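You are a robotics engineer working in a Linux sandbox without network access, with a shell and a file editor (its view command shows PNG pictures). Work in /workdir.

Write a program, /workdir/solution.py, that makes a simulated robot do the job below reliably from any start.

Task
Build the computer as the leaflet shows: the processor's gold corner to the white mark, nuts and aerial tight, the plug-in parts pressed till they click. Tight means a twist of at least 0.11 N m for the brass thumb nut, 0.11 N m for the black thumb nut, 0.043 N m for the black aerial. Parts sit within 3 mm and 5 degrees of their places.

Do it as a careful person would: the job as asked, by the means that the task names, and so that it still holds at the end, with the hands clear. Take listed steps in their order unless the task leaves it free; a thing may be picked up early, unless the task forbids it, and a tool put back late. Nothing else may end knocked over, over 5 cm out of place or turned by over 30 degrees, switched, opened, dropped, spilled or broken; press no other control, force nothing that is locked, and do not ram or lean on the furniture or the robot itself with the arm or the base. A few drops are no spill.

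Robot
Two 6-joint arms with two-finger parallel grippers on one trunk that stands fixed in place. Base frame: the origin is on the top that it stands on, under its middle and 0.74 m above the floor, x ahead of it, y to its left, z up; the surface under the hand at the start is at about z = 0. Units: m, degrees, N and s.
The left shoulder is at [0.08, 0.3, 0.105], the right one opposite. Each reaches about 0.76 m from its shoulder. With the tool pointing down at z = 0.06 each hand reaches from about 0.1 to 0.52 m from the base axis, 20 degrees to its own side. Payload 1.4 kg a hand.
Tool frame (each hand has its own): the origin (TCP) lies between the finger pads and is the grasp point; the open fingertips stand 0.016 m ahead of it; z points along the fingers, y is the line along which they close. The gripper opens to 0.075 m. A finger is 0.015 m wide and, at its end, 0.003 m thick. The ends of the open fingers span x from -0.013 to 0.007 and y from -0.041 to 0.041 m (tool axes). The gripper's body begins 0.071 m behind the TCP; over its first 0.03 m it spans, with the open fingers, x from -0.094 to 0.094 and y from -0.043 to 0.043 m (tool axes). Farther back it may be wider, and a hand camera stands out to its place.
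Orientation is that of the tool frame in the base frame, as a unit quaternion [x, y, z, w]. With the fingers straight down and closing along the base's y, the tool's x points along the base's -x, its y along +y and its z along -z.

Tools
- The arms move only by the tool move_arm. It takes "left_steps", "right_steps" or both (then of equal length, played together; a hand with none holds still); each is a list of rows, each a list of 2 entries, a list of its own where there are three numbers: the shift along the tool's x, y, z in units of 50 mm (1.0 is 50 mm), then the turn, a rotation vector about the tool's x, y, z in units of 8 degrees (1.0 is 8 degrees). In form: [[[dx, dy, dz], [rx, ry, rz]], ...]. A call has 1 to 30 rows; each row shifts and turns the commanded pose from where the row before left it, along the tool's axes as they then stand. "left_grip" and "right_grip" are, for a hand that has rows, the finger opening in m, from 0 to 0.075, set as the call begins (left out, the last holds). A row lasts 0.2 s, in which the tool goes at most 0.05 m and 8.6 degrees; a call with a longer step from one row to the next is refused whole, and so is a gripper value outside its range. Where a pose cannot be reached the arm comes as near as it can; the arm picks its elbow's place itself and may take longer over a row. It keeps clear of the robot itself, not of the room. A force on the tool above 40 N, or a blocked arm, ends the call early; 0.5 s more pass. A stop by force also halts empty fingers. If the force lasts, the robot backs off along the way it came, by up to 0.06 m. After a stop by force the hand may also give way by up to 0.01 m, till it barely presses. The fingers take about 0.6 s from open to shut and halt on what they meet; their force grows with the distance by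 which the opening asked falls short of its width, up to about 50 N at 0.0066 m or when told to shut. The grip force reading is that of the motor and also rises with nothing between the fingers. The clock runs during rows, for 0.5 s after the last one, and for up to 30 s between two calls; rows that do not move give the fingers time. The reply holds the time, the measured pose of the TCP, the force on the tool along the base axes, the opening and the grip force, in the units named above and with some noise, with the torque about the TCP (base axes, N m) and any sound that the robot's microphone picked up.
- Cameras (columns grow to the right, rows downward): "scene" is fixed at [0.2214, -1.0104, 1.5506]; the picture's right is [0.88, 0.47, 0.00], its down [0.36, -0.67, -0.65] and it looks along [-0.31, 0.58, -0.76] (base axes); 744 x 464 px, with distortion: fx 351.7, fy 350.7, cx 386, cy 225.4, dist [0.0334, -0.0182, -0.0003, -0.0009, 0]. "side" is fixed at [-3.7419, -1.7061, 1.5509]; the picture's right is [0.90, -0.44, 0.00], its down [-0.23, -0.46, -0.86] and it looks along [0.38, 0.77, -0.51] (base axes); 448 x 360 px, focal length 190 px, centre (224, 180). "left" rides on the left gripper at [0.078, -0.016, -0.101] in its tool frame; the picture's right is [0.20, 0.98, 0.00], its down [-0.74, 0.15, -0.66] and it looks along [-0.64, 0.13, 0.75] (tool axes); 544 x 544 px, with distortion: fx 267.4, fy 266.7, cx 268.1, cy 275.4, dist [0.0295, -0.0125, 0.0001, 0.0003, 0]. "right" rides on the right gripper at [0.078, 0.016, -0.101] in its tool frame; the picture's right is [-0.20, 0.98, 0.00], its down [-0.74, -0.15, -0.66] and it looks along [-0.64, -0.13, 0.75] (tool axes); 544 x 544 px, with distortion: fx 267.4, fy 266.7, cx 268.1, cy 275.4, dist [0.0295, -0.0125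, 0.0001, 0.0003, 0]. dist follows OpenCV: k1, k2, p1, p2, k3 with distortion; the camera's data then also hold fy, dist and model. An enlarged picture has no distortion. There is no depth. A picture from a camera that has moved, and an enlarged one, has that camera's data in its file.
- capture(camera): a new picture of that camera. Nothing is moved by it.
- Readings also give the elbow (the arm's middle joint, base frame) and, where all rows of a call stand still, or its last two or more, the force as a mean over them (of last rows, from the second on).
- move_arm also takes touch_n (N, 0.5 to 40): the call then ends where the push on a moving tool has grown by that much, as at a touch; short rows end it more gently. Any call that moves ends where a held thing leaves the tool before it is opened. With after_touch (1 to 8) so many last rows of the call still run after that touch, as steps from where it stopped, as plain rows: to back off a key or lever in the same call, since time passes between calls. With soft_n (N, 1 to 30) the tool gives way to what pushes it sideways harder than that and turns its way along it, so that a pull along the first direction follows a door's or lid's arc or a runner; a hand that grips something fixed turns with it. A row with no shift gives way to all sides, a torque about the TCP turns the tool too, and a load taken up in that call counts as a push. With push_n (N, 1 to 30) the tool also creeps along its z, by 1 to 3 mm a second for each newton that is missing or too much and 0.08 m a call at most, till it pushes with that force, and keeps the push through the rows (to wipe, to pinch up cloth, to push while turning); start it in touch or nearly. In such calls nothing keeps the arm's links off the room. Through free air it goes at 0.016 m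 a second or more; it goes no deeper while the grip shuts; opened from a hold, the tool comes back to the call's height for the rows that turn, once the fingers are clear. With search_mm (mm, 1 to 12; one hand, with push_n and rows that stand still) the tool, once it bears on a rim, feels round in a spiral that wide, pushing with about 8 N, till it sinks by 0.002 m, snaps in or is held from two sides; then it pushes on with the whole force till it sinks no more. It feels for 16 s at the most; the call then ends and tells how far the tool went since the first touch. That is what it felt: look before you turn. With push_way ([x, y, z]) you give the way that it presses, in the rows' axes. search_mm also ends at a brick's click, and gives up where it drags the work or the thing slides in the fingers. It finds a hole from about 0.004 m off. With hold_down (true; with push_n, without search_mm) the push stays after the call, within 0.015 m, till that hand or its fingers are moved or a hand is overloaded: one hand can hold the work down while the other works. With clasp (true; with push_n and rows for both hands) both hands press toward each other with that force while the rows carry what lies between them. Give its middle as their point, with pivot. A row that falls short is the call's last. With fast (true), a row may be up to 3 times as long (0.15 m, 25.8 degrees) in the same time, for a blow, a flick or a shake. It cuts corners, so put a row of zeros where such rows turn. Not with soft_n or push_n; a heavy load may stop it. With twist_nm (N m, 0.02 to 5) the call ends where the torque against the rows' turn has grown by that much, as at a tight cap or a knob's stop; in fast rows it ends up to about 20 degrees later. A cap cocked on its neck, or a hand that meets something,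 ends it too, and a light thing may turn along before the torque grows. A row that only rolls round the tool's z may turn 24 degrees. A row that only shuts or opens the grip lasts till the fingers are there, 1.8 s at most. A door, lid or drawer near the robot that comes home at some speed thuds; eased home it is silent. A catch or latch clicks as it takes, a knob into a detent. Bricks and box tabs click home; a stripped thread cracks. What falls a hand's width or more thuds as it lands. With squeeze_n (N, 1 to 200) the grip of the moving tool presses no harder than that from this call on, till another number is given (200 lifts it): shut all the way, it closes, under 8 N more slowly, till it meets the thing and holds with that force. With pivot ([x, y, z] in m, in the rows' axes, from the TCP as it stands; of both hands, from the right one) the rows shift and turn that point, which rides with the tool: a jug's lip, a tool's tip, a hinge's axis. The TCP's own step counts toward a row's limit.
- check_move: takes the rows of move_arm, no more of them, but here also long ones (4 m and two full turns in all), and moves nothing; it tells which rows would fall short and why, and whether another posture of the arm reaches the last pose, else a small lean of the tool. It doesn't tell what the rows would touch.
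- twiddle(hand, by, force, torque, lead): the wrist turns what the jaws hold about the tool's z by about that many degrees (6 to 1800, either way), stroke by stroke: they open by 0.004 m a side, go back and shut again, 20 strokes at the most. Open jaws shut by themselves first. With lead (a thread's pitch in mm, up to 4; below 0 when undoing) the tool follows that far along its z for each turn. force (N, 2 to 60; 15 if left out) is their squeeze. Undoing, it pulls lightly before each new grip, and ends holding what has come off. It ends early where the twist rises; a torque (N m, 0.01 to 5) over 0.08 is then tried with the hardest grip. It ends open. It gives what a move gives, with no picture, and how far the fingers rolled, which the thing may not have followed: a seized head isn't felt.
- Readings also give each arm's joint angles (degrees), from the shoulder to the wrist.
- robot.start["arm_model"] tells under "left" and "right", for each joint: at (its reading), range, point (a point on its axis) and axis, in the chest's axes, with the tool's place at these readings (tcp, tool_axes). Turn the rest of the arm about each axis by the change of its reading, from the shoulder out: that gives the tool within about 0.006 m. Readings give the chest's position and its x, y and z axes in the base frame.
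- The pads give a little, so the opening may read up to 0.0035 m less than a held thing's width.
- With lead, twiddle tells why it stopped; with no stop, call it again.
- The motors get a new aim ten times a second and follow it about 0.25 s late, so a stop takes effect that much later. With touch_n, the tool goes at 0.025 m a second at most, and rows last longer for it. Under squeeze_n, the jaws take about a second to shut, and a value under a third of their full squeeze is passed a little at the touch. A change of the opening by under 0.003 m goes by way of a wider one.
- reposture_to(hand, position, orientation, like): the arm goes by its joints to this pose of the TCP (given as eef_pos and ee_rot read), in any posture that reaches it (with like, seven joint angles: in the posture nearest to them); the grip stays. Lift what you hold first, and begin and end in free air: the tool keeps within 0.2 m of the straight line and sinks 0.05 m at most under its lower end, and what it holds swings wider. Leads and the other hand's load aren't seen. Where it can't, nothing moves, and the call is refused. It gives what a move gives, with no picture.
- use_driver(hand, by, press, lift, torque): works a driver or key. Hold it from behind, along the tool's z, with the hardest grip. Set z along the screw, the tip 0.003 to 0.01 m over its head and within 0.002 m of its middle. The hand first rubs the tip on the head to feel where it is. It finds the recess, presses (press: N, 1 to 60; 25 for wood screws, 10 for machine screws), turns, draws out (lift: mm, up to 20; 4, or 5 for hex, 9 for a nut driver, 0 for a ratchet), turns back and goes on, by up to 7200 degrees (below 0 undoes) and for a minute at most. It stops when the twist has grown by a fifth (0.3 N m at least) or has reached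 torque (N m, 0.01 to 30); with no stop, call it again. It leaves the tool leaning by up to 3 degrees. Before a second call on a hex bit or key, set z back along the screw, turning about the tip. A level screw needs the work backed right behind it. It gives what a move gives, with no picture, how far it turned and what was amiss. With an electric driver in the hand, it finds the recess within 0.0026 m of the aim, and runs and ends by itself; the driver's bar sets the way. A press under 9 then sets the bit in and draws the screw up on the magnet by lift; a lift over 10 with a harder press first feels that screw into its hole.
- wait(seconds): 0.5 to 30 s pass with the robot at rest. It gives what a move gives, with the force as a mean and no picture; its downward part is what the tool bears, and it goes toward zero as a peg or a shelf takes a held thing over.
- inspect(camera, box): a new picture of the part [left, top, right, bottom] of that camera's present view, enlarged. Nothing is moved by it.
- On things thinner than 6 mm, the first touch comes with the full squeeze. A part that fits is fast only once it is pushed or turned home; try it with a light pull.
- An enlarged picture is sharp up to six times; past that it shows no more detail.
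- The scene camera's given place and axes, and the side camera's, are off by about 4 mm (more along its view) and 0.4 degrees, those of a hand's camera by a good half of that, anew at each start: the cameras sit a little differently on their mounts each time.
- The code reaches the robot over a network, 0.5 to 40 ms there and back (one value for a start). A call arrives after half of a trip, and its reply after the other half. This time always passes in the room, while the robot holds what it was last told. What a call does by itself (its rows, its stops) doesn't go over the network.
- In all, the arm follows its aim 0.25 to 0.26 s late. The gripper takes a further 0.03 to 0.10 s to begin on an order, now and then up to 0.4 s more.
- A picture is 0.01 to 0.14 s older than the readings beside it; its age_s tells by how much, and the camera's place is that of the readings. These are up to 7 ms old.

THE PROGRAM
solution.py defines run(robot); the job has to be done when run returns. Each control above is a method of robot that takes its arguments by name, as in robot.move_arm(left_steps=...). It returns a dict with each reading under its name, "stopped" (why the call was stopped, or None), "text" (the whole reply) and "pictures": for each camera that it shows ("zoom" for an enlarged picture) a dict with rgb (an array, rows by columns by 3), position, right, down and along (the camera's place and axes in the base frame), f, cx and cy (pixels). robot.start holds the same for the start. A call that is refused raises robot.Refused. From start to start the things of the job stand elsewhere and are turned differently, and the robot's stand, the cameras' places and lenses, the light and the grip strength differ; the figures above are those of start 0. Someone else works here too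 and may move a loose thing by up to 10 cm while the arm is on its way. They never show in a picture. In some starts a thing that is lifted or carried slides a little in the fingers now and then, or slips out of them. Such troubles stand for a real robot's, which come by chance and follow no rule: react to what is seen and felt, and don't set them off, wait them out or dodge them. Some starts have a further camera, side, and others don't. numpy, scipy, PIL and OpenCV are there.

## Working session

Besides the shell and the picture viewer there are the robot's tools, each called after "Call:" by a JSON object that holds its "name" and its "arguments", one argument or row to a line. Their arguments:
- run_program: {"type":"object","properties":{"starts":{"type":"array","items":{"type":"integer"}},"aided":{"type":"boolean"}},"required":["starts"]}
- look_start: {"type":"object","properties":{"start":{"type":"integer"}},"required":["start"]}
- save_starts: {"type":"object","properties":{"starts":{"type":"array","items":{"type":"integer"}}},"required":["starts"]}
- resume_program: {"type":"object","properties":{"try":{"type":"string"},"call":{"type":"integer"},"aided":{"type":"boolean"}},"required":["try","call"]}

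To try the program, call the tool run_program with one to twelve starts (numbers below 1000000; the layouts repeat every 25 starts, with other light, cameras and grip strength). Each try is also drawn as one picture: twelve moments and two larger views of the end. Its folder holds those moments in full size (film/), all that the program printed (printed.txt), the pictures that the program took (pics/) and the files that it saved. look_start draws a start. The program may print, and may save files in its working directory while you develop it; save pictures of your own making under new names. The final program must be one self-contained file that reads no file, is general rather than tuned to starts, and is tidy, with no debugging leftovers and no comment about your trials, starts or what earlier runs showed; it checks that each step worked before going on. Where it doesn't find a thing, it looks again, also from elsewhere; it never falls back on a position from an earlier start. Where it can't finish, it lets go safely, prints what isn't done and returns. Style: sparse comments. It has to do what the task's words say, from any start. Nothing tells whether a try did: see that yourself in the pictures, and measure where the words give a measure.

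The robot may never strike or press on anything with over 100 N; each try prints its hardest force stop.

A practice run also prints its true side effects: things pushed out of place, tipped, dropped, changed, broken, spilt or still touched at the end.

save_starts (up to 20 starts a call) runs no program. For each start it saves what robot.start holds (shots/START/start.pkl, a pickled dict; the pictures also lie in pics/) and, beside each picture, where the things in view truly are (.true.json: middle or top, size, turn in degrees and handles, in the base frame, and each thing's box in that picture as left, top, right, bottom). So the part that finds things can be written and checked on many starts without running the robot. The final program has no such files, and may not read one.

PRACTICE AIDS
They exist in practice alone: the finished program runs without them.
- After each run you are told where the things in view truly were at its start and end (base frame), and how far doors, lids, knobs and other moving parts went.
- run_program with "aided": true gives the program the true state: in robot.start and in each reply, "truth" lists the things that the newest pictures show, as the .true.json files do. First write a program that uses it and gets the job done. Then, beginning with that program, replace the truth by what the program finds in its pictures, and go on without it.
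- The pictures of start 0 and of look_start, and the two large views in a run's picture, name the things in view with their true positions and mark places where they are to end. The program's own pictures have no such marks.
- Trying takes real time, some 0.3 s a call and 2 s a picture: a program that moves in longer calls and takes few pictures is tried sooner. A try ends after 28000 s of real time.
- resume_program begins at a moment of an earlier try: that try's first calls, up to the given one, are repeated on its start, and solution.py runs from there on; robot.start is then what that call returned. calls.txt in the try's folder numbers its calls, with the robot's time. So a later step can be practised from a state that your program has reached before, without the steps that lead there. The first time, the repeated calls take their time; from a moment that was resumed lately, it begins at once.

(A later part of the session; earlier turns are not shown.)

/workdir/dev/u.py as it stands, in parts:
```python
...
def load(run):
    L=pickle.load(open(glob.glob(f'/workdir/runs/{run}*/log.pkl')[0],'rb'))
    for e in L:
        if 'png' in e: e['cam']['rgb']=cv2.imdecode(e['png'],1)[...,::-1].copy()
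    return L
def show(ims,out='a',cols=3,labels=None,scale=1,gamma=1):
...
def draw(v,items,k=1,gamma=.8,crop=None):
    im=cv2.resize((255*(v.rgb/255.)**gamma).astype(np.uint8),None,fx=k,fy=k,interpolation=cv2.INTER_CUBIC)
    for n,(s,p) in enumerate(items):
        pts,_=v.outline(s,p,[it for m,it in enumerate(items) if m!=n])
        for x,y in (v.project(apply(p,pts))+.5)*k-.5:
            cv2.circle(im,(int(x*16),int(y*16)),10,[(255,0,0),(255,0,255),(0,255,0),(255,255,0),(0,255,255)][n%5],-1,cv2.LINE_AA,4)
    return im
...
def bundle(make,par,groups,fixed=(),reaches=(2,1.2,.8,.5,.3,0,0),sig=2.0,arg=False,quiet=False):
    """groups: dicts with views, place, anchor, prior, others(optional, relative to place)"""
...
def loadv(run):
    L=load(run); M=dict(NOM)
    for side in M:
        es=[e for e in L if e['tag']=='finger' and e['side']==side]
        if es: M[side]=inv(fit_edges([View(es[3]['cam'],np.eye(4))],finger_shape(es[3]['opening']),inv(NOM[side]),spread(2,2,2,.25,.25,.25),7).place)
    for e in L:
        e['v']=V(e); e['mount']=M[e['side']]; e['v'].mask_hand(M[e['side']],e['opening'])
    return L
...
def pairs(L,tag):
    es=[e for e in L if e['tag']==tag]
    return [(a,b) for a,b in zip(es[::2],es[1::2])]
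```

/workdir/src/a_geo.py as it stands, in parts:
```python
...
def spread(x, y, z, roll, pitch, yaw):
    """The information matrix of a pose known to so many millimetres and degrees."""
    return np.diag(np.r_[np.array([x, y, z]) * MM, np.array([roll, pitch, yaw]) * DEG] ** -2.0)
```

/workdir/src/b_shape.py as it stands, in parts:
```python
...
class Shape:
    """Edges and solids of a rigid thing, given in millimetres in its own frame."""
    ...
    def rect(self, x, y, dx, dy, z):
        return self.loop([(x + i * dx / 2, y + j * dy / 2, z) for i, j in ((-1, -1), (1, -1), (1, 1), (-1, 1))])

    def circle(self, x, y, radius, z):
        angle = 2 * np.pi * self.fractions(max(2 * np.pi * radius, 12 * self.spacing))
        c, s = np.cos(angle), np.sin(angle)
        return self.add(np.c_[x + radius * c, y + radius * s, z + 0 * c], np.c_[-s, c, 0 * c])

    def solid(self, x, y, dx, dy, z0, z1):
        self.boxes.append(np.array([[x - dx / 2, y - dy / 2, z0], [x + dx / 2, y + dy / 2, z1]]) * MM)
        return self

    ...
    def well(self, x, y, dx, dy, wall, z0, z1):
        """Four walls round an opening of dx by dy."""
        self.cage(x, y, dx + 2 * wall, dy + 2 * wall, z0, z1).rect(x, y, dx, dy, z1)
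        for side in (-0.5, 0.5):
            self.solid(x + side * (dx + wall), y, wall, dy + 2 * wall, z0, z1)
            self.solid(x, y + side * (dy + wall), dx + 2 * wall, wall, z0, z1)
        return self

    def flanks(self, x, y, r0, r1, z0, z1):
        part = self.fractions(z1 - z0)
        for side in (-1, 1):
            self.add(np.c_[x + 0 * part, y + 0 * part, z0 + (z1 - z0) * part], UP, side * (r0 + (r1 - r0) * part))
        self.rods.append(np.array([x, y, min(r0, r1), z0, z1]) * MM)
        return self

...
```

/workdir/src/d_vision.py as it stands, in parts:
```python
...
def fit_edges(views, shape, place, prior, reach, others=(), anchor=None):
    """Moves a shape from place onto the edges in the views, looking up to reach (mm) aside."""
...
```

```bash
cd /workdir && cat src/d_vision.py dev/u.py dev/base1.py
```

```text
# ---------------------------------------------------------------- vision

class View:
    """One picture, freed of distortion, with the camera's pose."""

    def __init__(self, picture, camera):
        self.camera = camera
        self.focal = np.array([picture["f"], picture.get("fy", picture["f"])], float)
        self.centre = np.array([picture["cx"], picture["cy"]], float)
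        self.rgb = np.ascontiguousarray(picture["rgb"])
        if "dist" in picture:
            matrix = np.array([[self.focal[0], 0, self.centre[0]], [0, self.focal[1], self.centre[1]], [0, 0, 1]])
            maps = cv2.initUndistortRectifyMap(matrix, np.asarray(picture["dist"], float), None, matrix,
                                               self.rgb.shape[1::-1], cv2.CV_32FC1)
            self.rgb = cv2.remap(self.rgb, *maps, cv2.INTER_CUBIC, borderMode=cv2.BORDER_REPLICATE)
        self.image = cv2.GaussianBlur(self.rgb.astype(np.float32), (0, 0), 0.7)
        self.clear = np.zeros(self.rgb.shape[:2], np.uint8)
        self.clear[4:-4, 4:-4] = 1

    def mask_hand(self, mount, opening):
        hand = np.zeros_like(self.clear)
        for block in finger_blocks(opening):
            cv2.fillConvexPoly(hand, cv2.convexHull(self.pixels(apply(inv(mount), block)).astype(np.int32)), 1)
        hand[max(0, int(self.centre[1] + 0.36 * self.focal[1])):] = 1
        size = 2 * int(3 + self.focal[0] / 200) + 1
        self.clear[cv2.dilate(hand, cv2.getStructuringElement(cv2.MORPH_ELLIPSE, (size, size))) > 0] = 0

    def pixels(self, local):
        return local[..., :2] / np.maximum(local[..., 2:], 0.005) * self.focal + self.centre

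    def project(self, points):
        return self.pixels(apply(inv(self.camera), points))

    def shows(self, pixels):
        x = np.clip(pixels[..., 0], 0, self.clear.shape[1] - 1).astype(int)
        y = np.clip(pixels[..., 1], 0, self.clear.shape[0] - 1).astype(int)
        return self.clear[y, x] > 0

    def on_level(self, pixels, height):
        """Where the pixels' rays meet a level plane."""
        pixels = np.atleast_2d(pixels)
        rays = np.c_[(pixels - self.centre) / self.focal, np.ones(len(pixels))] @ self.camera[:3, :3].T
        return self.camera[:3, 3] + rays * (height - self.camera[2, 3]) / np.minimum(rays[:, 2:], -1e-3)

    def outline(self, shape, place, others=()):
        """The shape's edge points that are in sight, with their tangents, in its own frame."""
        eye = (inv(place) @ self.camera)[:3, 3]
        points = shape.edges(eye)
        keep = np.flatnonzero(self.shows(self.project(apply(place, points))))
        keep = keep[~shape.hides(eye, points[keep], -0.04 * MM)]
        for other, other_place in others:
            into = inv(other_place) @ place
            keep = keep[~other.hides(apply(into, eye), apply(into, points[keep]), 0.4 * MM)]
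        return points[keep], shape.tangents[keep]

    def normals(self, place, points, tangents):
        pixels = self.project(apply(place, points))
        along = unit(self.project(apply(place, points + tangents * 1e-4)) - pixels)
        return pixels, along[:, ::-1] * [-1, 1]

    def steps(self, pixels, normals, reach, count=5):
        """The strongest steps in colour along each normal: their offsets and weights."""
        offsets = np.arange(-reach - 2, reach + 3)
        grid = pixels[:, None] + offsets[:, None] * normals[:, None]
        along = (normals[:, ::-1] * [-1, 1])[:, None]
        profile = sum(cv2.remap(self.image, (grid + k * along).astype(np.float32), None, cv2.INTER_LINEAR,
                                borderMode=cv2.BORDER_REPLICATE) for k in (-3, -1.5, 0, 1.5, 3)) / 5
        slope = np.linalg.norm(profile[:, 2:] - profile[:, :-2], axis=2)
        before, here, after = slope[:, :-2], slope[:, 1:-1], slope[:, 2:]
        contrast = here / (6 + 0.05 * profile[:, 2:-2].mean(2))
        weight = np.where((here > before) & (here >= after), np.clip(contrast - 0.6, 0, None), 0)
        weight = weight / (weight + 1) * here / (cv2.dilate(here, np.ones((1, 7))) + 1e-6)
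        where = offsets[2:-2] + 0.5 * (before - after) / np.minimum(before + after - 2 * here, -1e-6)
        best = np.argsort(-weight, axis=1)[:, :count]
        weight = np.take_along_axis(weight, best, 1)
        return np.where(weight > 0, np.take_along_axis(where, best, 1), 0), weight

    def jacobian(self, place, points, normals):
        """How the edge points move along their normals as the thing is nudged."""
        into = inv(self.camera) @ place
        local = apply(into, points)
        flat = normals * self.focal / local[:, 2:]
        pull = np.c_[flat, -(flat * local[:, :2]).sum(1) / local[:, 2]] @ into[:3, :3]
        return np.c_[pull, np.cross(points, pull)]


class Fit:
    """A fitted pose, its information matrix, and the share and number of edge points that were found."""

    def __init__(self, place, info, share, count):
        self.place, self.info, self.share, self.count = place, info, share, count


def match(offsets, weights, moved, width):
    """Each edge point's likely offset among its candidates, and the trust in it."""
    likely = weights * np.exp(-0.5 * ((offsets - moved[:, None]) / width[:, None]) ** 2)
    total = likely.sum(1)
    return (likely * offsets).sum(1) / (total + 1e-12), total / (total + 0.15)


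def fit_edges(views, shape, place, prior, reach, others=(), anchor=None):
    """Moves a shape from place onto the edges in the views, looking up to reach (mm) aside."""
    anchor = place if anchor is None else anchor
    result = Fit(place, np.zeros((6, 6)), 0.0, 0)
    for scale in (1.0, 0.4, 0.0):
        parts = []
        for view in views:
            points, tangents = view.outline(shape, place, others)
            if len(points) > 3:
                pixels, normals = view.normals(place, points, tangents)
                depth = np.median(apply(inv(view.camera) @ place, points)[:, 2])
                span = float(np.clip(scale * reach * MM * view.focal[0] / depth, 2.5, 60))
                parts.append((*view.steps(pixels, normals, int(span) + 2), view.jacobian(place, points, normals),
                              np.full(len(points), span / 2)))
        if not parts:
            return Fit(place, np.zeros((6, 6)), 0.0, 0)
        offsets, weights, jacobian, widest = (np.concatenate(part) for part in zip(*parts))
        back, twist = twist_between(place, anchor), np.zeros(6)
        for shrink in 0.85 ** np.arange(10):
            aim, trust = match(offsets, weights, jacobian @ twist, np.maximum(widest * shrink, 0.8))
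            info = (jacobian.T * trust) @ jacobian / 1.5 ** 2
            twist = np.linalg.solve(info + prior, jacobian.T @ (trust * aim) / 1.5 ** 2 + prior @ back)
        place = nudged(place, twist)
        result = Fit(place, info, float(np.mean(trust > 0.4)), int(np.sum(trust > 0.4)))
    return result
import pickle,cv2,numpy as np,glob
def load(run):
    L=pickle.load(open(glob.glob(f'/workdir/runs/{run}*/log.pkl')[0],'rb'))
    for e in L:
        if 'png' in e: e['cam']['rgb']=cv2.imdecode(e['png'],1)[...,::-1].copy()
    return L
def show(ims,out='a',cols=3,labels=None,scale=1,gamma=1):
    h=max(i.shape[0] for i in ims);w=max(i.shape[1] for i in ims);cols=min(cols,len(ims))
    W=np.zeros((h*((len(ims)+cols-1)//cols),w*cols,3),np.uint8)
    for k,i in enumerate(ims):
        i=np.ascontiguousarray(i).copy()
        if i.ndim==2: i=np.dstack([i]*3).copy()
        if gamma!=1: i=(255*(i/255.)**gamma).astype(np.uint8)
        if labels is not None: cv2.putText(i,str(labels[k]),(3,14),0,0.5,(255,255,0),1)
        W[h*(k//cols):h*(k//cols)+i.shape[0],w*(k%cols):w*(k%cols)+i.shape[1]]=i
    if scale!=1: W=cv2.resize(W,None,fx=scale,fy=scale,interpolation=cv2.INTER_AREA if scale<1 else cv2.INTER_CUBIC)
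    cv2.imwrite(f'/workdir/tmp/{out}.png',W[...,::-1])
for _f in sorted(glob.glob('/workdir/src/[a-y]_*.py')): exec(compile(open(_f).read(),_f,'exec'))
np.set_printoptions(suppress=True,linewidth=200,precision=3)
def camT(c): return pose(c['position'],Rotation.from_matrix(np.array([c['right'],c['down'],c['along']]).T).as_matrix())
def V(e): return View(e['cam'],camT(e['cam']))
def draw(v,items,k=1,gamma=.8,crop=None):
    im=cv2.resize((255*(v.rgb/255.)**gamma).astype(np.uint8),None,fx=k,fy=k,interpolation=cv2.INTER_CUBIC)
    for n,(s,p) in enumerate(items):
        pts,_=v.outline(s,p,[it for m,it in enumerate(items) if m!=n])
        for x,y in (v.project(apply(p,pts))+.5)*k-.5:
            cv2.circle(im,(int(x*16),int(y*16)),10,[(255,0,0),(255,0,255),(0,255,0),(255,255,0),(0,255,255)][n%5],-1,cv2.LINE_AA,4)
    return im
def rectify(v,place,z,x0,x1,y0,y1,k=6,grid=10,axes='xy',gamma=.7):
    a,b=np.meshgrid(np.arange(x0,x1,1/k),np.arange(y1,y0,-1/k))
    P={'xy':np.dstack([a,b,z+0*a]),'xz':np.dstack([a,z+0*a,b]),'yz':np.dstack([z+0*a,a,b])}[axes]
    px=v.project(apply(place,P*MM)).astype(np.float32)
    im=cv2.remap((255*(v.rgb/255.)**gamma).astype(np.uint8),px,None,cv2.INTER_CUBIC); o=im.copy()
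    for x in range(int(np.ceil(x0/grid)*grid),int(x1),grid): cv2.line(o,(int((x-x0)*k),0),(int((x-x0)*k),9999),(255,255,0),1)
    for y in range(int(np.ceil(y0/grid)*grid),int(y1),grid): cv2.line(o,(0,int((y1-y)*k)),(9999,int((y1-y)*k)),(255,255,0),1)
    im=cv2.addWeighted(im,.7,o,.3,0)
    for x in range(int(np.ceil(x0/grid)*grid),int(x1),grid): cv2.putText(im,str(x),(int((x-x0)*k)+1,im.shape[0]-3),0,.4,(255,0,0),1)
    for y in range(int(np.ceil(y0/grid)*grid),int(y1),grid): cv2.putText(im,str(y),(1,int((y1-y)*k)-2),0,.4,(255,0,0),1)
    return im
def truth(e,name,n=0):
    t=[t for t in e['truth'] if t['name']==name][n]
    return at(t['centre'][0]*1000,t['centre'][1]*1000,t['foot_top_z'][0]*1000,t['yaw']+90)
def tw(t): return np.r_[t[:3]/MM,t[3:]/DEG].round(2)
def tri(obs):
    A=np.zeros((3,3));b=np.zeros(3);rs=[]
    for v,place,px in obs:
        c=inv(place)@v.camera; r=unit(c[:3,:3]@np.r_[(np.array(px)-v.centre)/v.focal,1]); M=np.eye(3)-np.outer(r,r);A+=M;b+=M@c[:3,3];rs.append((M,c[:3,3]))
    p=np.linalg.solve(A,b); return (p/MM).round(1),np.round([np.linalg.norm(M@(p-c))/MM for M,c in rs],1)
def visible(v,shape,place,others=()):
    eye=(inv(place)@v.camera)[:3,3]; points=shape.edges(eye)
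    keep=np.flatnonzero(v.shows(v.project(apply(place,points))))
    keep=keep[~shape.hides(eye,points[keep],-0.04*MM)]
    for other,op in others:
        into=inv(op)@place; keep=keep[~other.hides(apply(into,eye),apply(into,points[keep]),0.4*MM)]
    return keep,eye
def bundle(make,par,groups,fixed=(),reaches=(2,1.2,.8,.5,.3,0,0),sig=2.0,arg=False,quiet=False):
    """groups: dicts with views, place, anchor, prior, others(optional, relative to place)"""
    names=[k for k in par if k not in fixed]; p0=dict(par); n=len(names)
    for reach in reaches:
        cache={}
        def shapes(v):
            key=getattr(v,'arg',None) if arg else None
            if key not in cache:
                mk=(lambda p:make(p,key)) if arg else make
                cache[key]=(mk(par),[mk({**par,k:par[k]+1e-5}) for k in names])
            return cache[key]
        data=[]
        for g in groups:
            parts=[]
            for v in g['views']:
                S,D=shapes(v)
                keep,eye=visible(v,S,g['place'],g.get('others',()))
                if len(keep)<3: continue
                pts=S.edges(eye)[keep]; px,nr=v.normals(g['place'],pts,S.tangents[keep])
                depth=np.median(apply(inv(v.camera)@g['place'],pts)[:,2]); span=float(np.clip(reach*MM*v.focal[0]/depth,2.5,60))
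                J=v.jacobian(g['place'],pts,nr)
                G=np.array([((d.edges(eye)[keep]-pts)/1e-5*J[:,:3]).sum(1) for d in D]).T
                parts.append((*v.steps(px,nr,int(span)+2),J,G,np.full(len(pts),span/2)))
            data.append([np.concatenate(x) for x in zip(*parts)])
        dp=np.zeros(n); tws=[np.zeros(6) for g in groups]
        for shrink in .85**np.arange(8):
            H=np.eye(n)/sig**2; b=np.array([p0[k]-par[k] for k in names])/sig**2; st=[]
            for g,(off,w,J,G,wd),t in zip(groups,data,tws):
                aim,tr=match(off,w,J@t+G@dp,np.maximum(wd*shrink,.8)); g['share']=np.mean(tr>.4); g['rms']=np.sqrt(np.sum(tr*(aim-J@t-G@dp)**2)/tr.sum()); tr=tr/1.5**2
                A=(J.T*tr)@J+g['prior']; g['info']=A; a=J.T@(tr*aim)+g['prior']@twist_between(g['place'],g['anchor']); B=(J.T*tr)@G
                Ai=np.linalg.inv(A); H+=(G.T*tr)@G-B.T@Ai@B; b+=G.T@(tr*aim)-B.T@Ai@a; st.append((Ai,a,B))
            dp=np.linalg.solve(H,b); tws=[Ai@(a-B@dp) for Ai,a,B in st]
        for k,d in zip(names,dp): par[k]+=d
        for g,t in zip(groups,tws): g['place']=nudged(g['place'],t)
    sd=np.sqrt(np.diag(np.linalg.inv(H)))
    if not quiet:
        print(', '.join(f'{k}={par[k]:.2f}'+(f'(±{s:.1f})' if s>.15 else '') for k,s in zip(names,sd)))
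        print('share',np.round([g['share'] for g in groups],2)[:30],'rms',np.round(np.mean([g['rms'] for g in groups]),2))
    return par
NOM={s:pose([.0782,-k*.0162,-.1003],Rotation.from_matrix(np.array([[k*.2028,.9792,0],[-.7385,k*.1527,-.6566],[-.643,k*.1336,.7542]]).T).as_matrix()) for s,k in (('left',1),('right',-1))}
def loadv(run):
    L=load(run); M=dict(NOM)
    for side in M:
        es=[e for e in L if e['tag']=='finger' and e['side']==side]
        if es: M[side]=inv(fit_edges([View(es[3]['cam'],np.eye(4))],finger_shape(es[3]['opening']),inv(NOM[side]),spread(2,2,2,.25,.25,.25),7).place)
    for e in L:
        e['v']=V(e); e['mount']=M[e['side']]; e['v'].mask_hand(M[e['side']],e['opening'])
    return L
def find(L,name,n=0):
    out={}
    for e in L:
        for t in e['truth']:
            if t['name']==name: out[tuple(t['centre'])]=at(t['centre'][0]*1000,t['centre'][1]*1000,t['foot_top_z'][0]*1000,t['yaw']+90)
    return list(out.values())[n] if n is not None else list(out.values())
def pairs(L,tag):
    es=[e for e in L if e['tag']==tag]
    return [(a,b) for a,b in zip(es[::2],es[1::2])]
import numpy as np, cv2, pickle, time
from scipy.spatial.transform import Rotation as Rot
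DOWN=np.diag([-1.,1,-1])
def rz(d): return Rot.from_euler('z',d,degrees=True).as_matrix()
def ry(d): return Rot.from_euler('y',d,degrees=True).as_matrix()
def rx(d): return Rot.from_euler('x',d,degrees=True).as_matrix()
LOG=[]
def save():
    pickle.dump(LOG,open('log.pkl','wb'))
class Arm:
    def __init__(s,robot,side):
        s.r=robot; s.side=side; s.read(robot.start); s.cp=s.p.copy(); s.cR=s.R.copy()
        m=robot.start['arm_model'][side]; k=[0,1,3,4,5,6]
        s.at=np.radians(m['at'])[k]; s.lim=np.radians(m['range'])[k]; s.pt=np.array(m['point'])[k]+[0,0,.105]; s.ax=np.array(m['axis'])[k]; s.ax/=np.linalg.norm(s.ax,axis=1)[:,None]
        s.tcp=np.array(m['tcp'])+[0,0,.105]; s.R0=Rot.from_matrix(np.array(m['tool_axes']).T).as_matrix()
        c=robot.start['pictures'][side]; s.c=c
        s.camR=s.R.T@np.array([c['right'],c['down'],c['along']]).T; s.camp=s.R.T@(c['position']-s.p)
    def fk(s,q):
        R=np.eye(3);t=np.zeros(3);A=[];P=[]
        for i in range(6):
            A.append(R@s.ax[i]);P.append(R@s.pt[i]+t)
            Ri=cv2.Rodrigues(s.ax[i]*(q[i]-s.at[i]))[0]; t=t+R@(s.pt[i]-Ri@s.pt[i]); R=R@Ri
        p=R@s.tcp+t; A=np.array(A)
        return p,R@s.R0,np.vstack([np.cross(A,p-np.array(P)).T,A.T])
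    def ik(s,p,R):
        q=s.at.copy()
        for i in range(60):
            a,b,J=s.fk(q); e=np.r_[p-a,Rot.from_matrix(R@b.T).as_rotvec()]
            if np.abs(e).max()<1e-6: return q
            d=J.T@np.linalg.solve(J@J.T+1e-5*np.eye(6),e); q=q+d*min(1,.3/np.abs(d).max())
    def ok(s,p,R):
        q=s.ik(np.array(p),R)
        return q is not None and np.all(q>s.lim[:,0]+.01) and np.all(q<s.lim[:,1]-.01) and q[2]>np.radians(22)
    def read(s,o):
        s.o=o; s.p=np.array(o[s.side+'_eef_pos']); s.R=Rot.from_quat(o[s.side+'_ee_rot']).as_matrix()
    def rows(s,p,R,step=0.03,ang=6,hold=0):
        p=np.array(p,float)
        rv=Rot.from_matrix(s.cR.T@R).as_rotvec()
        n=int(max(1,np.ceil(np.linalg.norm(p-s.cp)/step),np.ceil(np.degrees(np.linalg.norm(rv))/ang)))
        out=[];d=(p-s.cp)/n
        for i in range(n):
            out.append([list(s.cR.T@d/0.05),list(np.degrees(rv)/n/8)])
            s.cR=s.cR@Rot.from_rotvec(rv/n).as_matrix()
        s.cp=p
        return out+[[[0,0,0],[0,0,0]]]*hold
    def go(s,p,R=None,grip=None,step=0.03,ang=6,hold=0,**kw):
        R=s.cR if R is None else R
        rows=s.rows(p,R,step,ang,hold)
        for i in range(0,len(rows),30):
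            a={s.side+'_steps':rows[i:i+30]}
            if grip is not None: a[s.side+'_grip']=grip
            o=s.r.move_arm(**a,**kw); s.read(o)
            s.say()
        return o
    def say(s):
        o=s.o
        extra=[l for l in o['text'].split('\n') if not l.startswith(('t:','left_','right_','chest','left joints','right joints'))]
        print(s.side,'t',o['t'],'cmd',np.round(s.cp,4),'err',np.round((s.p-s.cp)*1000,1),np.round(np.degrees(Rot.from_matrix(s.R@s.cR.T).as_rotvec()),2),o['stopped'],o[s.side+'_contact_force'],o[s.side+'_ft_torque'],o[s.side+'_joint angles'],o[s.side+'_opening'],extra)
    def pic(s,tag,box=None):
        o=s.r.capture(camera=s.side) if box is None else s.r.inspect(camera=s.side,box=[float(b) for b in box])
        c=list(o['pictures'].values())[0]
        LOG.append(dict(tag=tag,side=s.side,q=s.o[s.side+'_joint angles'],p=s.p,R=s.R,cp=s.cp,cR=s.cR,F=s.o[s.side+'_contact_force'],M=s.o[s.side+'_ft_torque'],opening=s.o[s.side+'_opening'],cam={k:v for k,v in c.items() if k!='rgb'},png=cv2.imencode('.png',c['rgb'][...,::-1])[1],truth=o.get('truth')))
        return c
    def view(s,tag,target,d,yaw,tilt,radius,row=130,zmin=0.1,full=True,roll=0):
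        R=rz(yaw)@ry(-tilt)@rx(roll)@DOWN
        ray=np.array([0,(row-275)/267.,1]);ray/=np.linalg.norm(ray)
        while True:
            p=np.array(target)-R@(s.camp+s.camR@ray*d)
            if p[2]>=zmin: break
            d+=0.005
        if not s.ok(p,R): print('skip',tag,yaw,tilt,p); return
        s.go(p,R,hold=2)
        if full: s.pic(tag)
        if radius:
            h=min(row,max(46,radius/d*267*1.3+10))
            s.pic(tag,[268-h,row-h,268+h,row+h])
    def say(s):
        o=s.o
        extra=[l for l in o['text'].split('\n') if not l.startswith(('t:','left_','right_','chest','left joints','right joints'))]
        print(s.side,'t',o['t'],'cmd',np.round(s.cp,4),'err',np.round((s.p-s.cp)*1000,1),np.round(np.degrees(Rot.from_matrix(s.R@s.cR.T).as_rotvec()),2),o['stopped'],o[s.side+'_contact_force'],o[s.side+'_ft_torque'],o[s.side+'_joint angles'],o[s.side+'_opening'],extra,file=open('log.txt','a'))
        if extra or o['stopped']: print(s.side,o['t'],o['stopped'],extra); s.cp=s.p.copy(); s.cR=s.R.copy(); return True
    def jgo(s,p,R,hold=2):
        q0=s.ik(s.cp,s.cR);q1=s.ik(np.array(p),R)
        n=int(np.degrees(np.abs(q1-q0).max())/4+np.linalg.norm(p-s.cp)/.1)+1
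        rows=[]
        for k in range(1,n+1):
            a,b,_=s.fk(q0+(q1-q0)*k/n); rows+=s.rows(a,b,.045,8)
        rows+=[[[0,0,0],[0,0,0]]]*hold
        for i in range(0,len(rows),30):
            s.read(s.r.move_arm(**{s.side+'_steps':rows[i:i+30]}))
            if s.say(): return False
        return True
    def view(s,tag,target,d,yaw,tilt,radius,row=130,zmin=0.1,full=True,roll=0):
        R=rz(yaw)@ry(-tilt)@rx(roll)@DOWN
        ray=np.array([0,(row-275)/267.,1]);ray/=np.linalg.norm(ray)
        for k in range(12):
            while True:
                p=np.array(target)-R@(s.camp+s.camR@ray*d)
                if p[2]>=zmin: break
                d+=0.005
            if s.ok(p,R): break
            u=p-s.pt[0];u[2]=0;u/=np.linalg.norm(u)
            R=cv2.Rodrigues(np.cross(u,[0,0,1])*np.radians(3))[0]@R
        else: print('skip',tag,yaw,tilt); return
        if not s.jgo(p,R): return
        if full: s.pic(tag)
        if radius:
            h=min(row,max(46,radius/d*267*1.3+10))
            s.pic(tag,[268-h,row-h,268+h,row+h])
```

```bash
cd /workdir && cat dev/g_board.py dev/g_frame.py; cat dev/mont.py; python -c "
import json
for t in json.load(open('shots/0/pics/000_scene.true.json')): print(t)
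" 2>&1 | head -40; ls shots/0/pics
```

```text
from u import *
def make(p):
    g=type('P',(),p); s=Shape(2.5)
    s.rect(0,0,170,170,0).solid(0,0,170,170,-1.6,0)
    for x,y in ((-g.hx,g.hy),(g.hx,g.hy),(g.hx,-g.hy),(g.hx4,-g.hy)): s.circle(x,y,g.hr,0)
    for k in 'abcde':
        e=[p[k+n] for n in 'xywl']; s.rect(*e,g.ch)
    s.loop([(g.tx,g.ty,g.tz),(g.tx+g.tl,g.ty,g.tz),(g.tx,g.ty-g.tl,g.tz)])
    s.box(g.sx,g.sy,g.sw,g.sw,0,g.sh).rect(g.sx,g.sy,g.gw,g.gw,g.gh)
    for k in (-1,1): s.rod(g.sx+k*g.px,g.py,g.pr,0,g.ph).flanks(g.sx+k*g.px,g.py,g.pr2,g.pr2,g.ph,52)
    for y in (g.m1,g.m2): s.box(g.mx,y,g.ml,g.mw,0,g.mh)
    s.box(g.nx,g.ny,g.nw,g.nl,0,g.nh)
    s.box(g.ix,g.iy,g.iw,g.il,0,g.ih).box(g.ux,g.uy,g.uw,g.ul,g.ih,g.uh)
    s.flanks(g.Ax,g.Ay,g.Ar,g.Ar,27,33)
    for i in range(5): s.circle(g.kx+g.kd*i,g.ky,g.kr,g.kh)
    return s
par=dict(hx=77,hy=77,hx4=-60,hr=2.75,ch=1,tx=-34,ty=62,tl=14,tz=0,sx=0,sy=28,sw=44,sh=4,gw=32,gh=4,px=43,py=28,pr=3.2,ph=36,pr2=2,m1=-30,m2=-55,mx=2,ml=138,mw=8,mh=7,nx=-76,ny=8,nw=8,nl=45,nh=11,ix=72,iy=17,iw=24,il=62,ih=22,ux=72,uy=31,uw=10,ul=18,uh=31,Ax=72,Ay=0,Ar=2.7,kx=4,kd=9,ky=74,kr=3,kh=8)
for k,e in zip('abcde',[(-40,71,12,12),(-19,71,14,8),(-50,-12,10,10),(30,-12,16,8),(0,-73,40,8)]):
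    for n,x in zip('xywl',e): par[k+n]=x
if __name__=='__main__':
    groups=[]
    for r in (1,4,20):
        L=loadv(f'008_start{r}'); P=find(L,'main board')@at(z=1.6); Q=P
        for a,b in pairs(L,'board'):
            f=fit_edges([a['v']],make(par),Q,spread(10,10,10,.3,.3,.3),15);f=fit_edges([a['v']],make(par),f.place,spread(10,10,10,2,2,2),5);f=fit_edges([a['v']],make(par),f.place,spread(10,10,10,2,2,2),3)
            if Q is P: Q=f.place
            groups.append(dict(views=[a['v'],b['v']],place=f.place,anchor=P,prior=spread(10,10,10,4,4,4)))
    bundle(make,par,groups)
    show([draw(groups[i]['views'][1],[(make(par),groups[i]['place'])],k=1.7) for i in (3,13)])
from u import *
def make(p):
    g=type('P',(),p); s=Shape(3)
    s.rect(0,0,g.W,g.Lg,g.t).rect(0,0,200,300,0).solid(0,0,199,299,0,g.t-.3)
    s.spacing=1.5
    for x,y in ((-77,77),(77,77),(77,-77),(-60,-77)):
        s.flanks(x+g.bx,y+g.by,g.r1,g.r1,g.t,g.h1).circle(x+g.bx,y+g.by,g.r1,g.h1).circle(x+g.bx,y+g.by,g.r1,g.t).flanks(x+g.bx,y+g.by,g.r2,g.r2,g.h1,28)
    s.spacing=2.5
    for x in (g.d1,g.d2): s.well(x,g.dy,g.dw,g.dl,g.dwall,g.t,g.dh)
    s.well(g.px,g.py,g.pw,g.pl,g.pwall,g.t,g.ph)
    return s
par=dict(W=200,Lg=300,t=5,bx=0,by=50,r1=4.3,h1=15,r2=1.8,d1=-79,d2=-41,dy=-106,dw=12,dl=74,dwall=2,dh=26,px=44,py=-106,pw=98,pl=58,pwall=2,ph=16)
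if __name__=='__main__':
    groups=[]
    for r in (1,4,20):
        L=loadv(f'008_start{r}'); P=at(350,0,0)
        for a,b in pairs(L,'frame'):
            fs=[]
            for dx,dy in ((0,0),(8,8),(8,-8),(-8,8),(-8,-8)):
                f=fit_edges([a['v']],make(par),P@at(dx,dy),spread(10,10,2,.5,.5,.5),15);f=fit_edges([a['v']],make(par),f.place,spread(10,10,10,2,2,2),8);f=fit_edges([a['v']],make(par),f.place,spread(10,10,10,2,2,2),4); fs.append(f)
            f=max(fs,key=lambda f:f.share)
            groups.append(dict(views=[a['v'],b['v']],place=f.place,anchor=P,prior=spread(10,10,10,4,4,4)))
    bundle(make,par,groups,reaches=(4,4,3,3,2,2,1),sig=5)
    bundle(make,par,groups,reaches=(2,1,.6,.3,0,0))
    show([draw(groups[i]['views'][1],[(make(par),groups[i]['place'])],k=1.5) for i in (9,44)])
import sys
from PIL import Image, ImageDraw
def mont(files,out,cols=3,rot=False,size=None):
    ims=[Image.open(f).convert('RGB') for f in files]
    if size: ims=[i.resize((size,int(size*i.height/i.width)),Image.LANCZOS) for i in ims]
    w=max(i.width for i in ims);h=max(i.height for i in ims)
    cols=min(cols,len(ims))
    W=Image.new('RGB',(w*cols,h*((len(ims)+cols-1)//cols)))
    for k,i in enumerate(ims):
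        if rot==1: i=i.rotate(180)
        if rot!=2: ImageDraw.Draw(i).text((3,3),files[k].split('/')[-1],fill=(255,255,0))
        W.paste(i,(w*(k%cols),h*(k//cols)))
    if rot==2: W=W.rotate(180)
    W.save(out)
if __name__=='__main__':
    import argparse
    a=argparse.ArgumentParser();a.add_argument('f',nargs='+');a.add_argument('-c',type=int,default=3);a.add_argument('-r',type=int,default=0);a.add_argument('-s',type=int);a.add_argument('-o',default='/workdir/tmp/a.png')
    a=a.parse_args();mont(a.f,a.o,a.c,a.r,a.s)
time_s
things
000_left.json
000_left.png
000_left.true.json
000_right.json
000_right.png
000_right.true.json
000_scene.json
000_scene.png
000_scene.true.json
000_side.json
000_side.png
000_side.true.json
```

```bash
cd /workdir && python -c "
import json,glob
seen={}
for f in sorted(glob.glob('shots/0/pics/*.true.json')):
  for t in json.load(open(f))['things']:
    t.pop('box',None); seen[(t['name'],tuple(t['centre']))]=t
for t in seen.values(): print(t)
" | cut -c1-330; cd dev; cat > /tmp/v.py <<'E'
from u import *
L=loadv('008_start1')
ps=pairs(L,'frame')
print(len(ps))
show([b['v'].rgb[::-1,::-1] for a,b in ps[::3]][:6],gamma=.8)
E
PYTHONPATH=. python /tmp/v.py
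```

```text
{'name': 'main board', 'centre': [0.425, 0.275, 0.05], 'size': [0.17, 0.17, 0.056], 'yaw': -89.0, 'tilt': 0, 'foot_top_z': [0.022, 0.078]}
{'name': 'processor', 'centre': [0.291, 0.465, 0.018], 'size': [0.038, 0.038, 0.004], 'yaw': -21.0, 'tilt': 0, 'foot_top_z': [0.016, 0.02]}
{'name': 'heat sink', 'centre': [0.16, 0.122, 0.02], 'size': [0.056, 0.106, 0.039], 'yaw': -23.0, 'tilt': 0, 'foot_top_z': [0.0, 0.039]}
{'name': 'power supply', 'centre': [0.234, -0.243, 0.023], 'size': [0.055, 0.095, 0.045], 'yaw': 27.0, 'tilt': 0, 'foot_top_z': [0.0, 0.045]}
{'name': 'black thumb nut', 'centre': [0.193, -0.345, 0.008], 'size': [0.021, 0.021, 0.015], 'yaw': -112.0, 'tilt': 0, 'foot_top_z': [0.0, 0.015]}
{'name': 'memory stick', 'centre': [0.404, -0.196, 0.025], 'size': [0.007, 0.133, 0.034], 'yaw': -93.0, 'tilt': 0, 'foot_top_z': [0.008, 0.042]}
{'name': 'disk drive', 'centre': [0.464, -0.304, 0.058], 'size': [0.07, 0.01, 0.1], 'yaw': -93.0, 'tilt': 0, 'foot_top_z': [0.008, 0.108]}
{'name': 'brass thumb nut', 'centre': [0.114, -0.368, 0.008], 'size': [0.021, 0.021, 0.015], 'yaw': -119.0, 'tilt': 0, 'foot_top_z': [0.0, 0.015]}
{'name': 'black thumb nut', 'centre': [0.268, -0.382, 0.008], 'size': [0.021, 0.021, 0.015], 'yaw': -112.0, 'tilt': 0, 'foot_top_z': [0.0, 0.015]}
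{'name': 'memory stick', 'centre': [0.402, -0.232, 0.025], 'size': [0.007, 0.133, 0.034], 'yaw': -93.0, 'tilt': 0, 'foot_top_z': [0.008, 0.042]}
{'name': 'disk drive', 'centre': [0.422, -0.301, 0.058], 'size': [0.07, 0.01, 0.1], 'yaw': -93.0, 'tilt': 0, 'foot_top_z': [0.008, 0.108]}
{'name': 'cooling fan', 'centre': [0.246, 0.332, 0.008], 'size': [0.056, 0.056, 0.015], 'yaw': -88.0, 'tilt': 0, 'foot_top_z': [0.0, 0.015]}
{'name': 'network card', 'centre': [0.374, -0.298, 0.039], 'size': [0.094, 0.015, 0.062], 'yaw': -93.0, 'tilt': 3, 'foot_top_z': [0.007, 0.07]}
{'name': 'orange boot stick', 'centre': [0.336, -0.27, 0.034], 'size': [0.018, 0.008, 0.052], 'yaw': -93.0, 'tilt': 0, 'foot_top_z': [0.008, 0.06]}
{'name': 'black aerial', 'centre': [0.333, -0.32, 0.058], 'size': [0.014, 0.014, 0.1], 'yaw': -93.0, 'tilt': 0, 'foot_top_z': [0.008, 0.108]}
{'name': 'parts stand', 'centre': [0.4, -0.262, 0.013], 'size': [0.17, 0.17, 0.026], 'yaw': -93.0, 'tilt': 0, 'foot_top_z': [0.0, 0.026]}Traceback (most recent call last):
  File "/tmp/v.py", line 1, in <module>
    from u import *
  File "/workdir/dev/u.py", line 1, in <module>
    import pickle,cv2,numpy as np,glob
ModuleNotFoundError: No module named 'cv2'
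```

View /workdir/tmp/a.png

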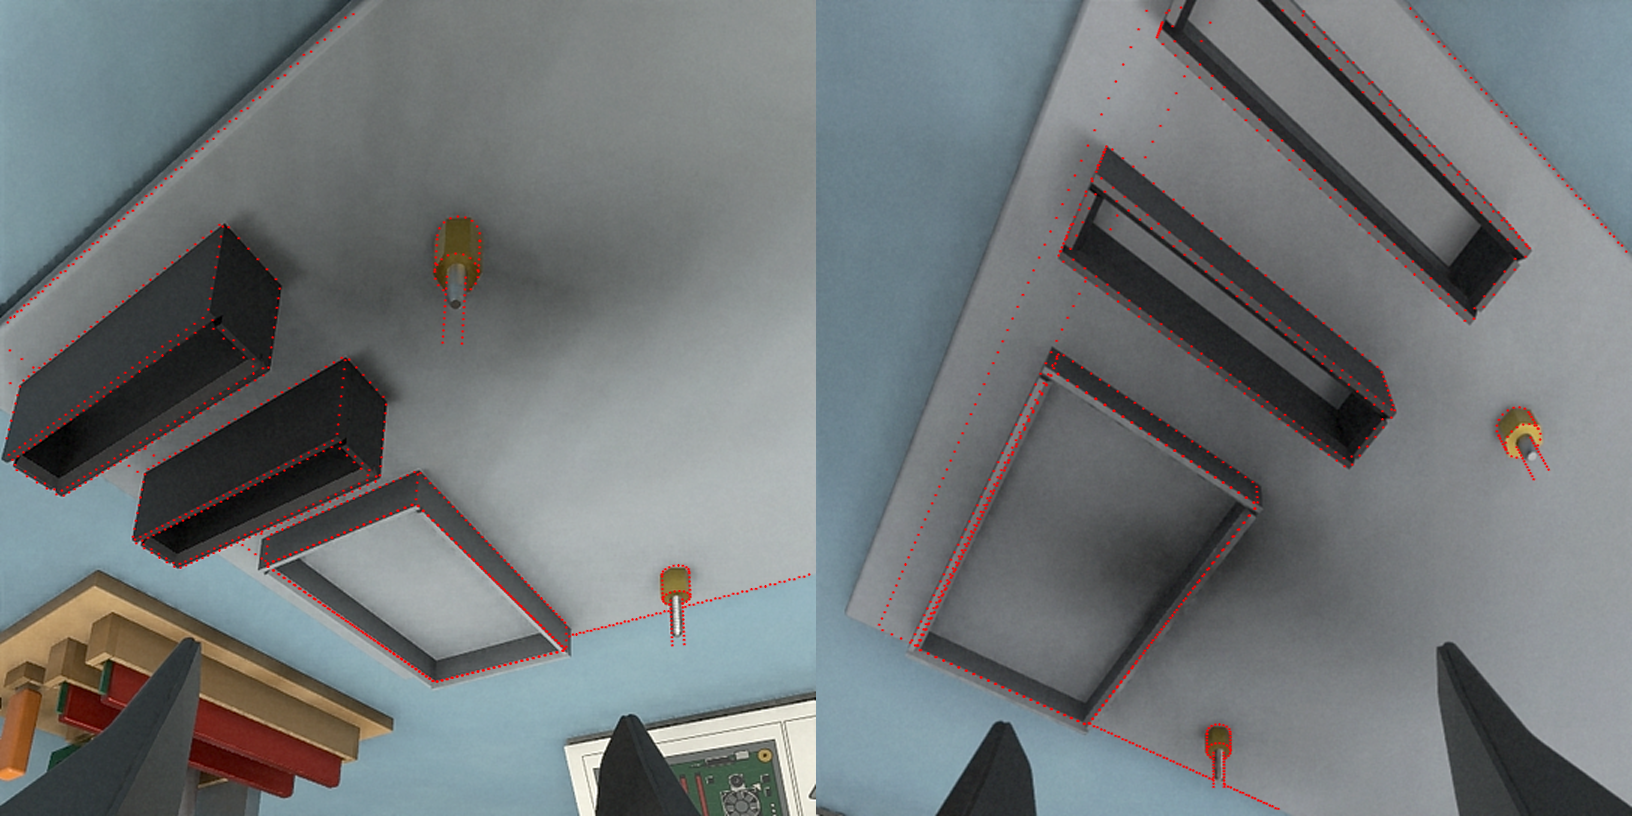

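```bash
cd /workdir && cat > /workdir/py <<'E'
#!/bin/bash
# run stdin with dev utils loaded
cd /workdir/dev; (echo "from u import *"; cat) > /workdir/dev/_tmp$$.py; python /workdir/dev/_tmp$$.py "$@"; rm /workdir/dev/_tmp$$.py
E
chmod +x py; cat > dev/g_frame.py <<'E'
from u import *
def make(p):
    g=type('P',(),p); s=Shape(3)
    s.rect(0,0,200,300,g.t).solid(0,0,199,299,0,g.t-.3)
    s.spacing=1.5
    for x,y in ((-77,77),(77,77),(77,-77),(-60,-77)):
        s.flanks(x+g.bx,y+g.by,g.r1,g.r1,g.t,g.h1).circle(x+g.bx,y+g.by,g.r1,g.h1).circle(x+g.bx,y+g.by,g.r1,g.t).flanks(x+g.bx,y+g.by,g.r2,g.r2,g.h1,28 if x*y<0 else 20)
    s.spacing=2.5
    for x in (g.d1,g.d2): s.box(x,g.dy,g.dw,g.dl,g.t,g.dh).rect(x,g.dy,g.dw2,g.dl2,g.dh2)
    s.well(g.px,g.py,g.pw,g.pl,g.pwall,g.t,g.ph).rect(g.px,g.py,g.pw2,g.pl2,g.ph2).rect(g.px,g.py,g.pw,g.pl,g.t)
    return s
par=dict(t=4,bx=0,by=55,r1=4.3,h1=14,r2=1.8,d1=-80,d2=-42,dy=-98,dw=15.5,dl=76,dh=26,dw2=16,dl2=77,dh2=28,px=41,py=-98,pw=96.5,pl=56.5,pwall=2,ph=14,pw2=101,pl2=61,ph2=16)
if __name__=='__main__':
    groups=[]
    for r in (1,4,20):
        L=loadv(f'008_start{r}'); P=at(350,0,0)
        for a,b in pairs(L,'frame'):
            fs=[]
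            for dx,dy in ((0,0),(8,8),(8,-8),(-8,8),(-8,-8)):
                f=fit_edges([a['v']],make(par),P@at(dx,dy),spread(10,10,2,.5,.5,.5),15);f=fit_edges([a['v']],make(par),f.place,spread(10,10,10,2,2,2),8);f=fit_edges([a['v']],make(par),f.place,spread(10,10,10,2,2,2),4); fs.append(f)
            f=max(fs,key=lambda f:f.share)
            groups.append(dict(views=[a['v'],b['v']],place=f.place,anchor=P,prior=spread(10,10,10,4,4,4)))
    bundle(make,par,groups,reaches=(3,2,2,1),sig=2,fixed=['t'])
    bundle(make,par,groups,reaches=(1,.6,.3,0,0),fixed=['t'])
    pickle.dump([g['place'] for g in groups],open('/workdir/tmp/frame_places.pkl','wb'))
    show([draw(groups[i]['views'][1],[(make(par),groups[i]['place'])],k=1.5) for i in (9,44)])
E
cd dev; time python g_frame.py
```

```text
bx=0.10, by=55.13, r1=4.31, h1=13.52, r2=1.91, d1=-80.22, d2=-41.90, dy=-98.26, dw=16.15, dl=76.97, dh=27.33, dw2=15.81, dl2=77.09, dh2=27.67, px=41.74, py=-98.31, pw=98.19, pl=58.37, pwall=1.68, ph=14.05, pw2=98.65, pl2=61.88, ph2=14.74
share [0.91 0.93 0.94 0.91 0.89 0.91 0.86 0.89 0.86 0.86 0.87 0.87 0.93 0.91 0.9  0.91 0.93 0.9  0.9  0.85 0.84 0.86 0.87 0.9  0.82 0.87 0.88 0.87 0.85 0.87] rms 0.63
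bx=0.06, by=55.07, r1=4.33, h1=13.36, r2=1.90, d1=-80.21, d2=-41.95, dy=-98.31, dw=16.29, dl=76.92, dh=27.27, dw2=16.35, dl2=77.13, dh2=27.24, px=41.79, py=-98.35, pw=98.06, pl=58.14, pwall=1.88, ph=14.33, pw2=98.32, pl2=61.86, ph2=14.70
share [0.91 0.91 0.92 0.89 0.91 0.9  0.92 0.91 0.86 0.85 0.89 0.9  0.92 0.9  0.92 0.92 0.94 0.9  0.89 0.88 0.9  0.9  0.9  0.92 0.86 0.88 0.88 0.84 0.88 0.88] rms 0.57
real	0m50.757s
user	0m53.585s
sys	0m2.573s
```

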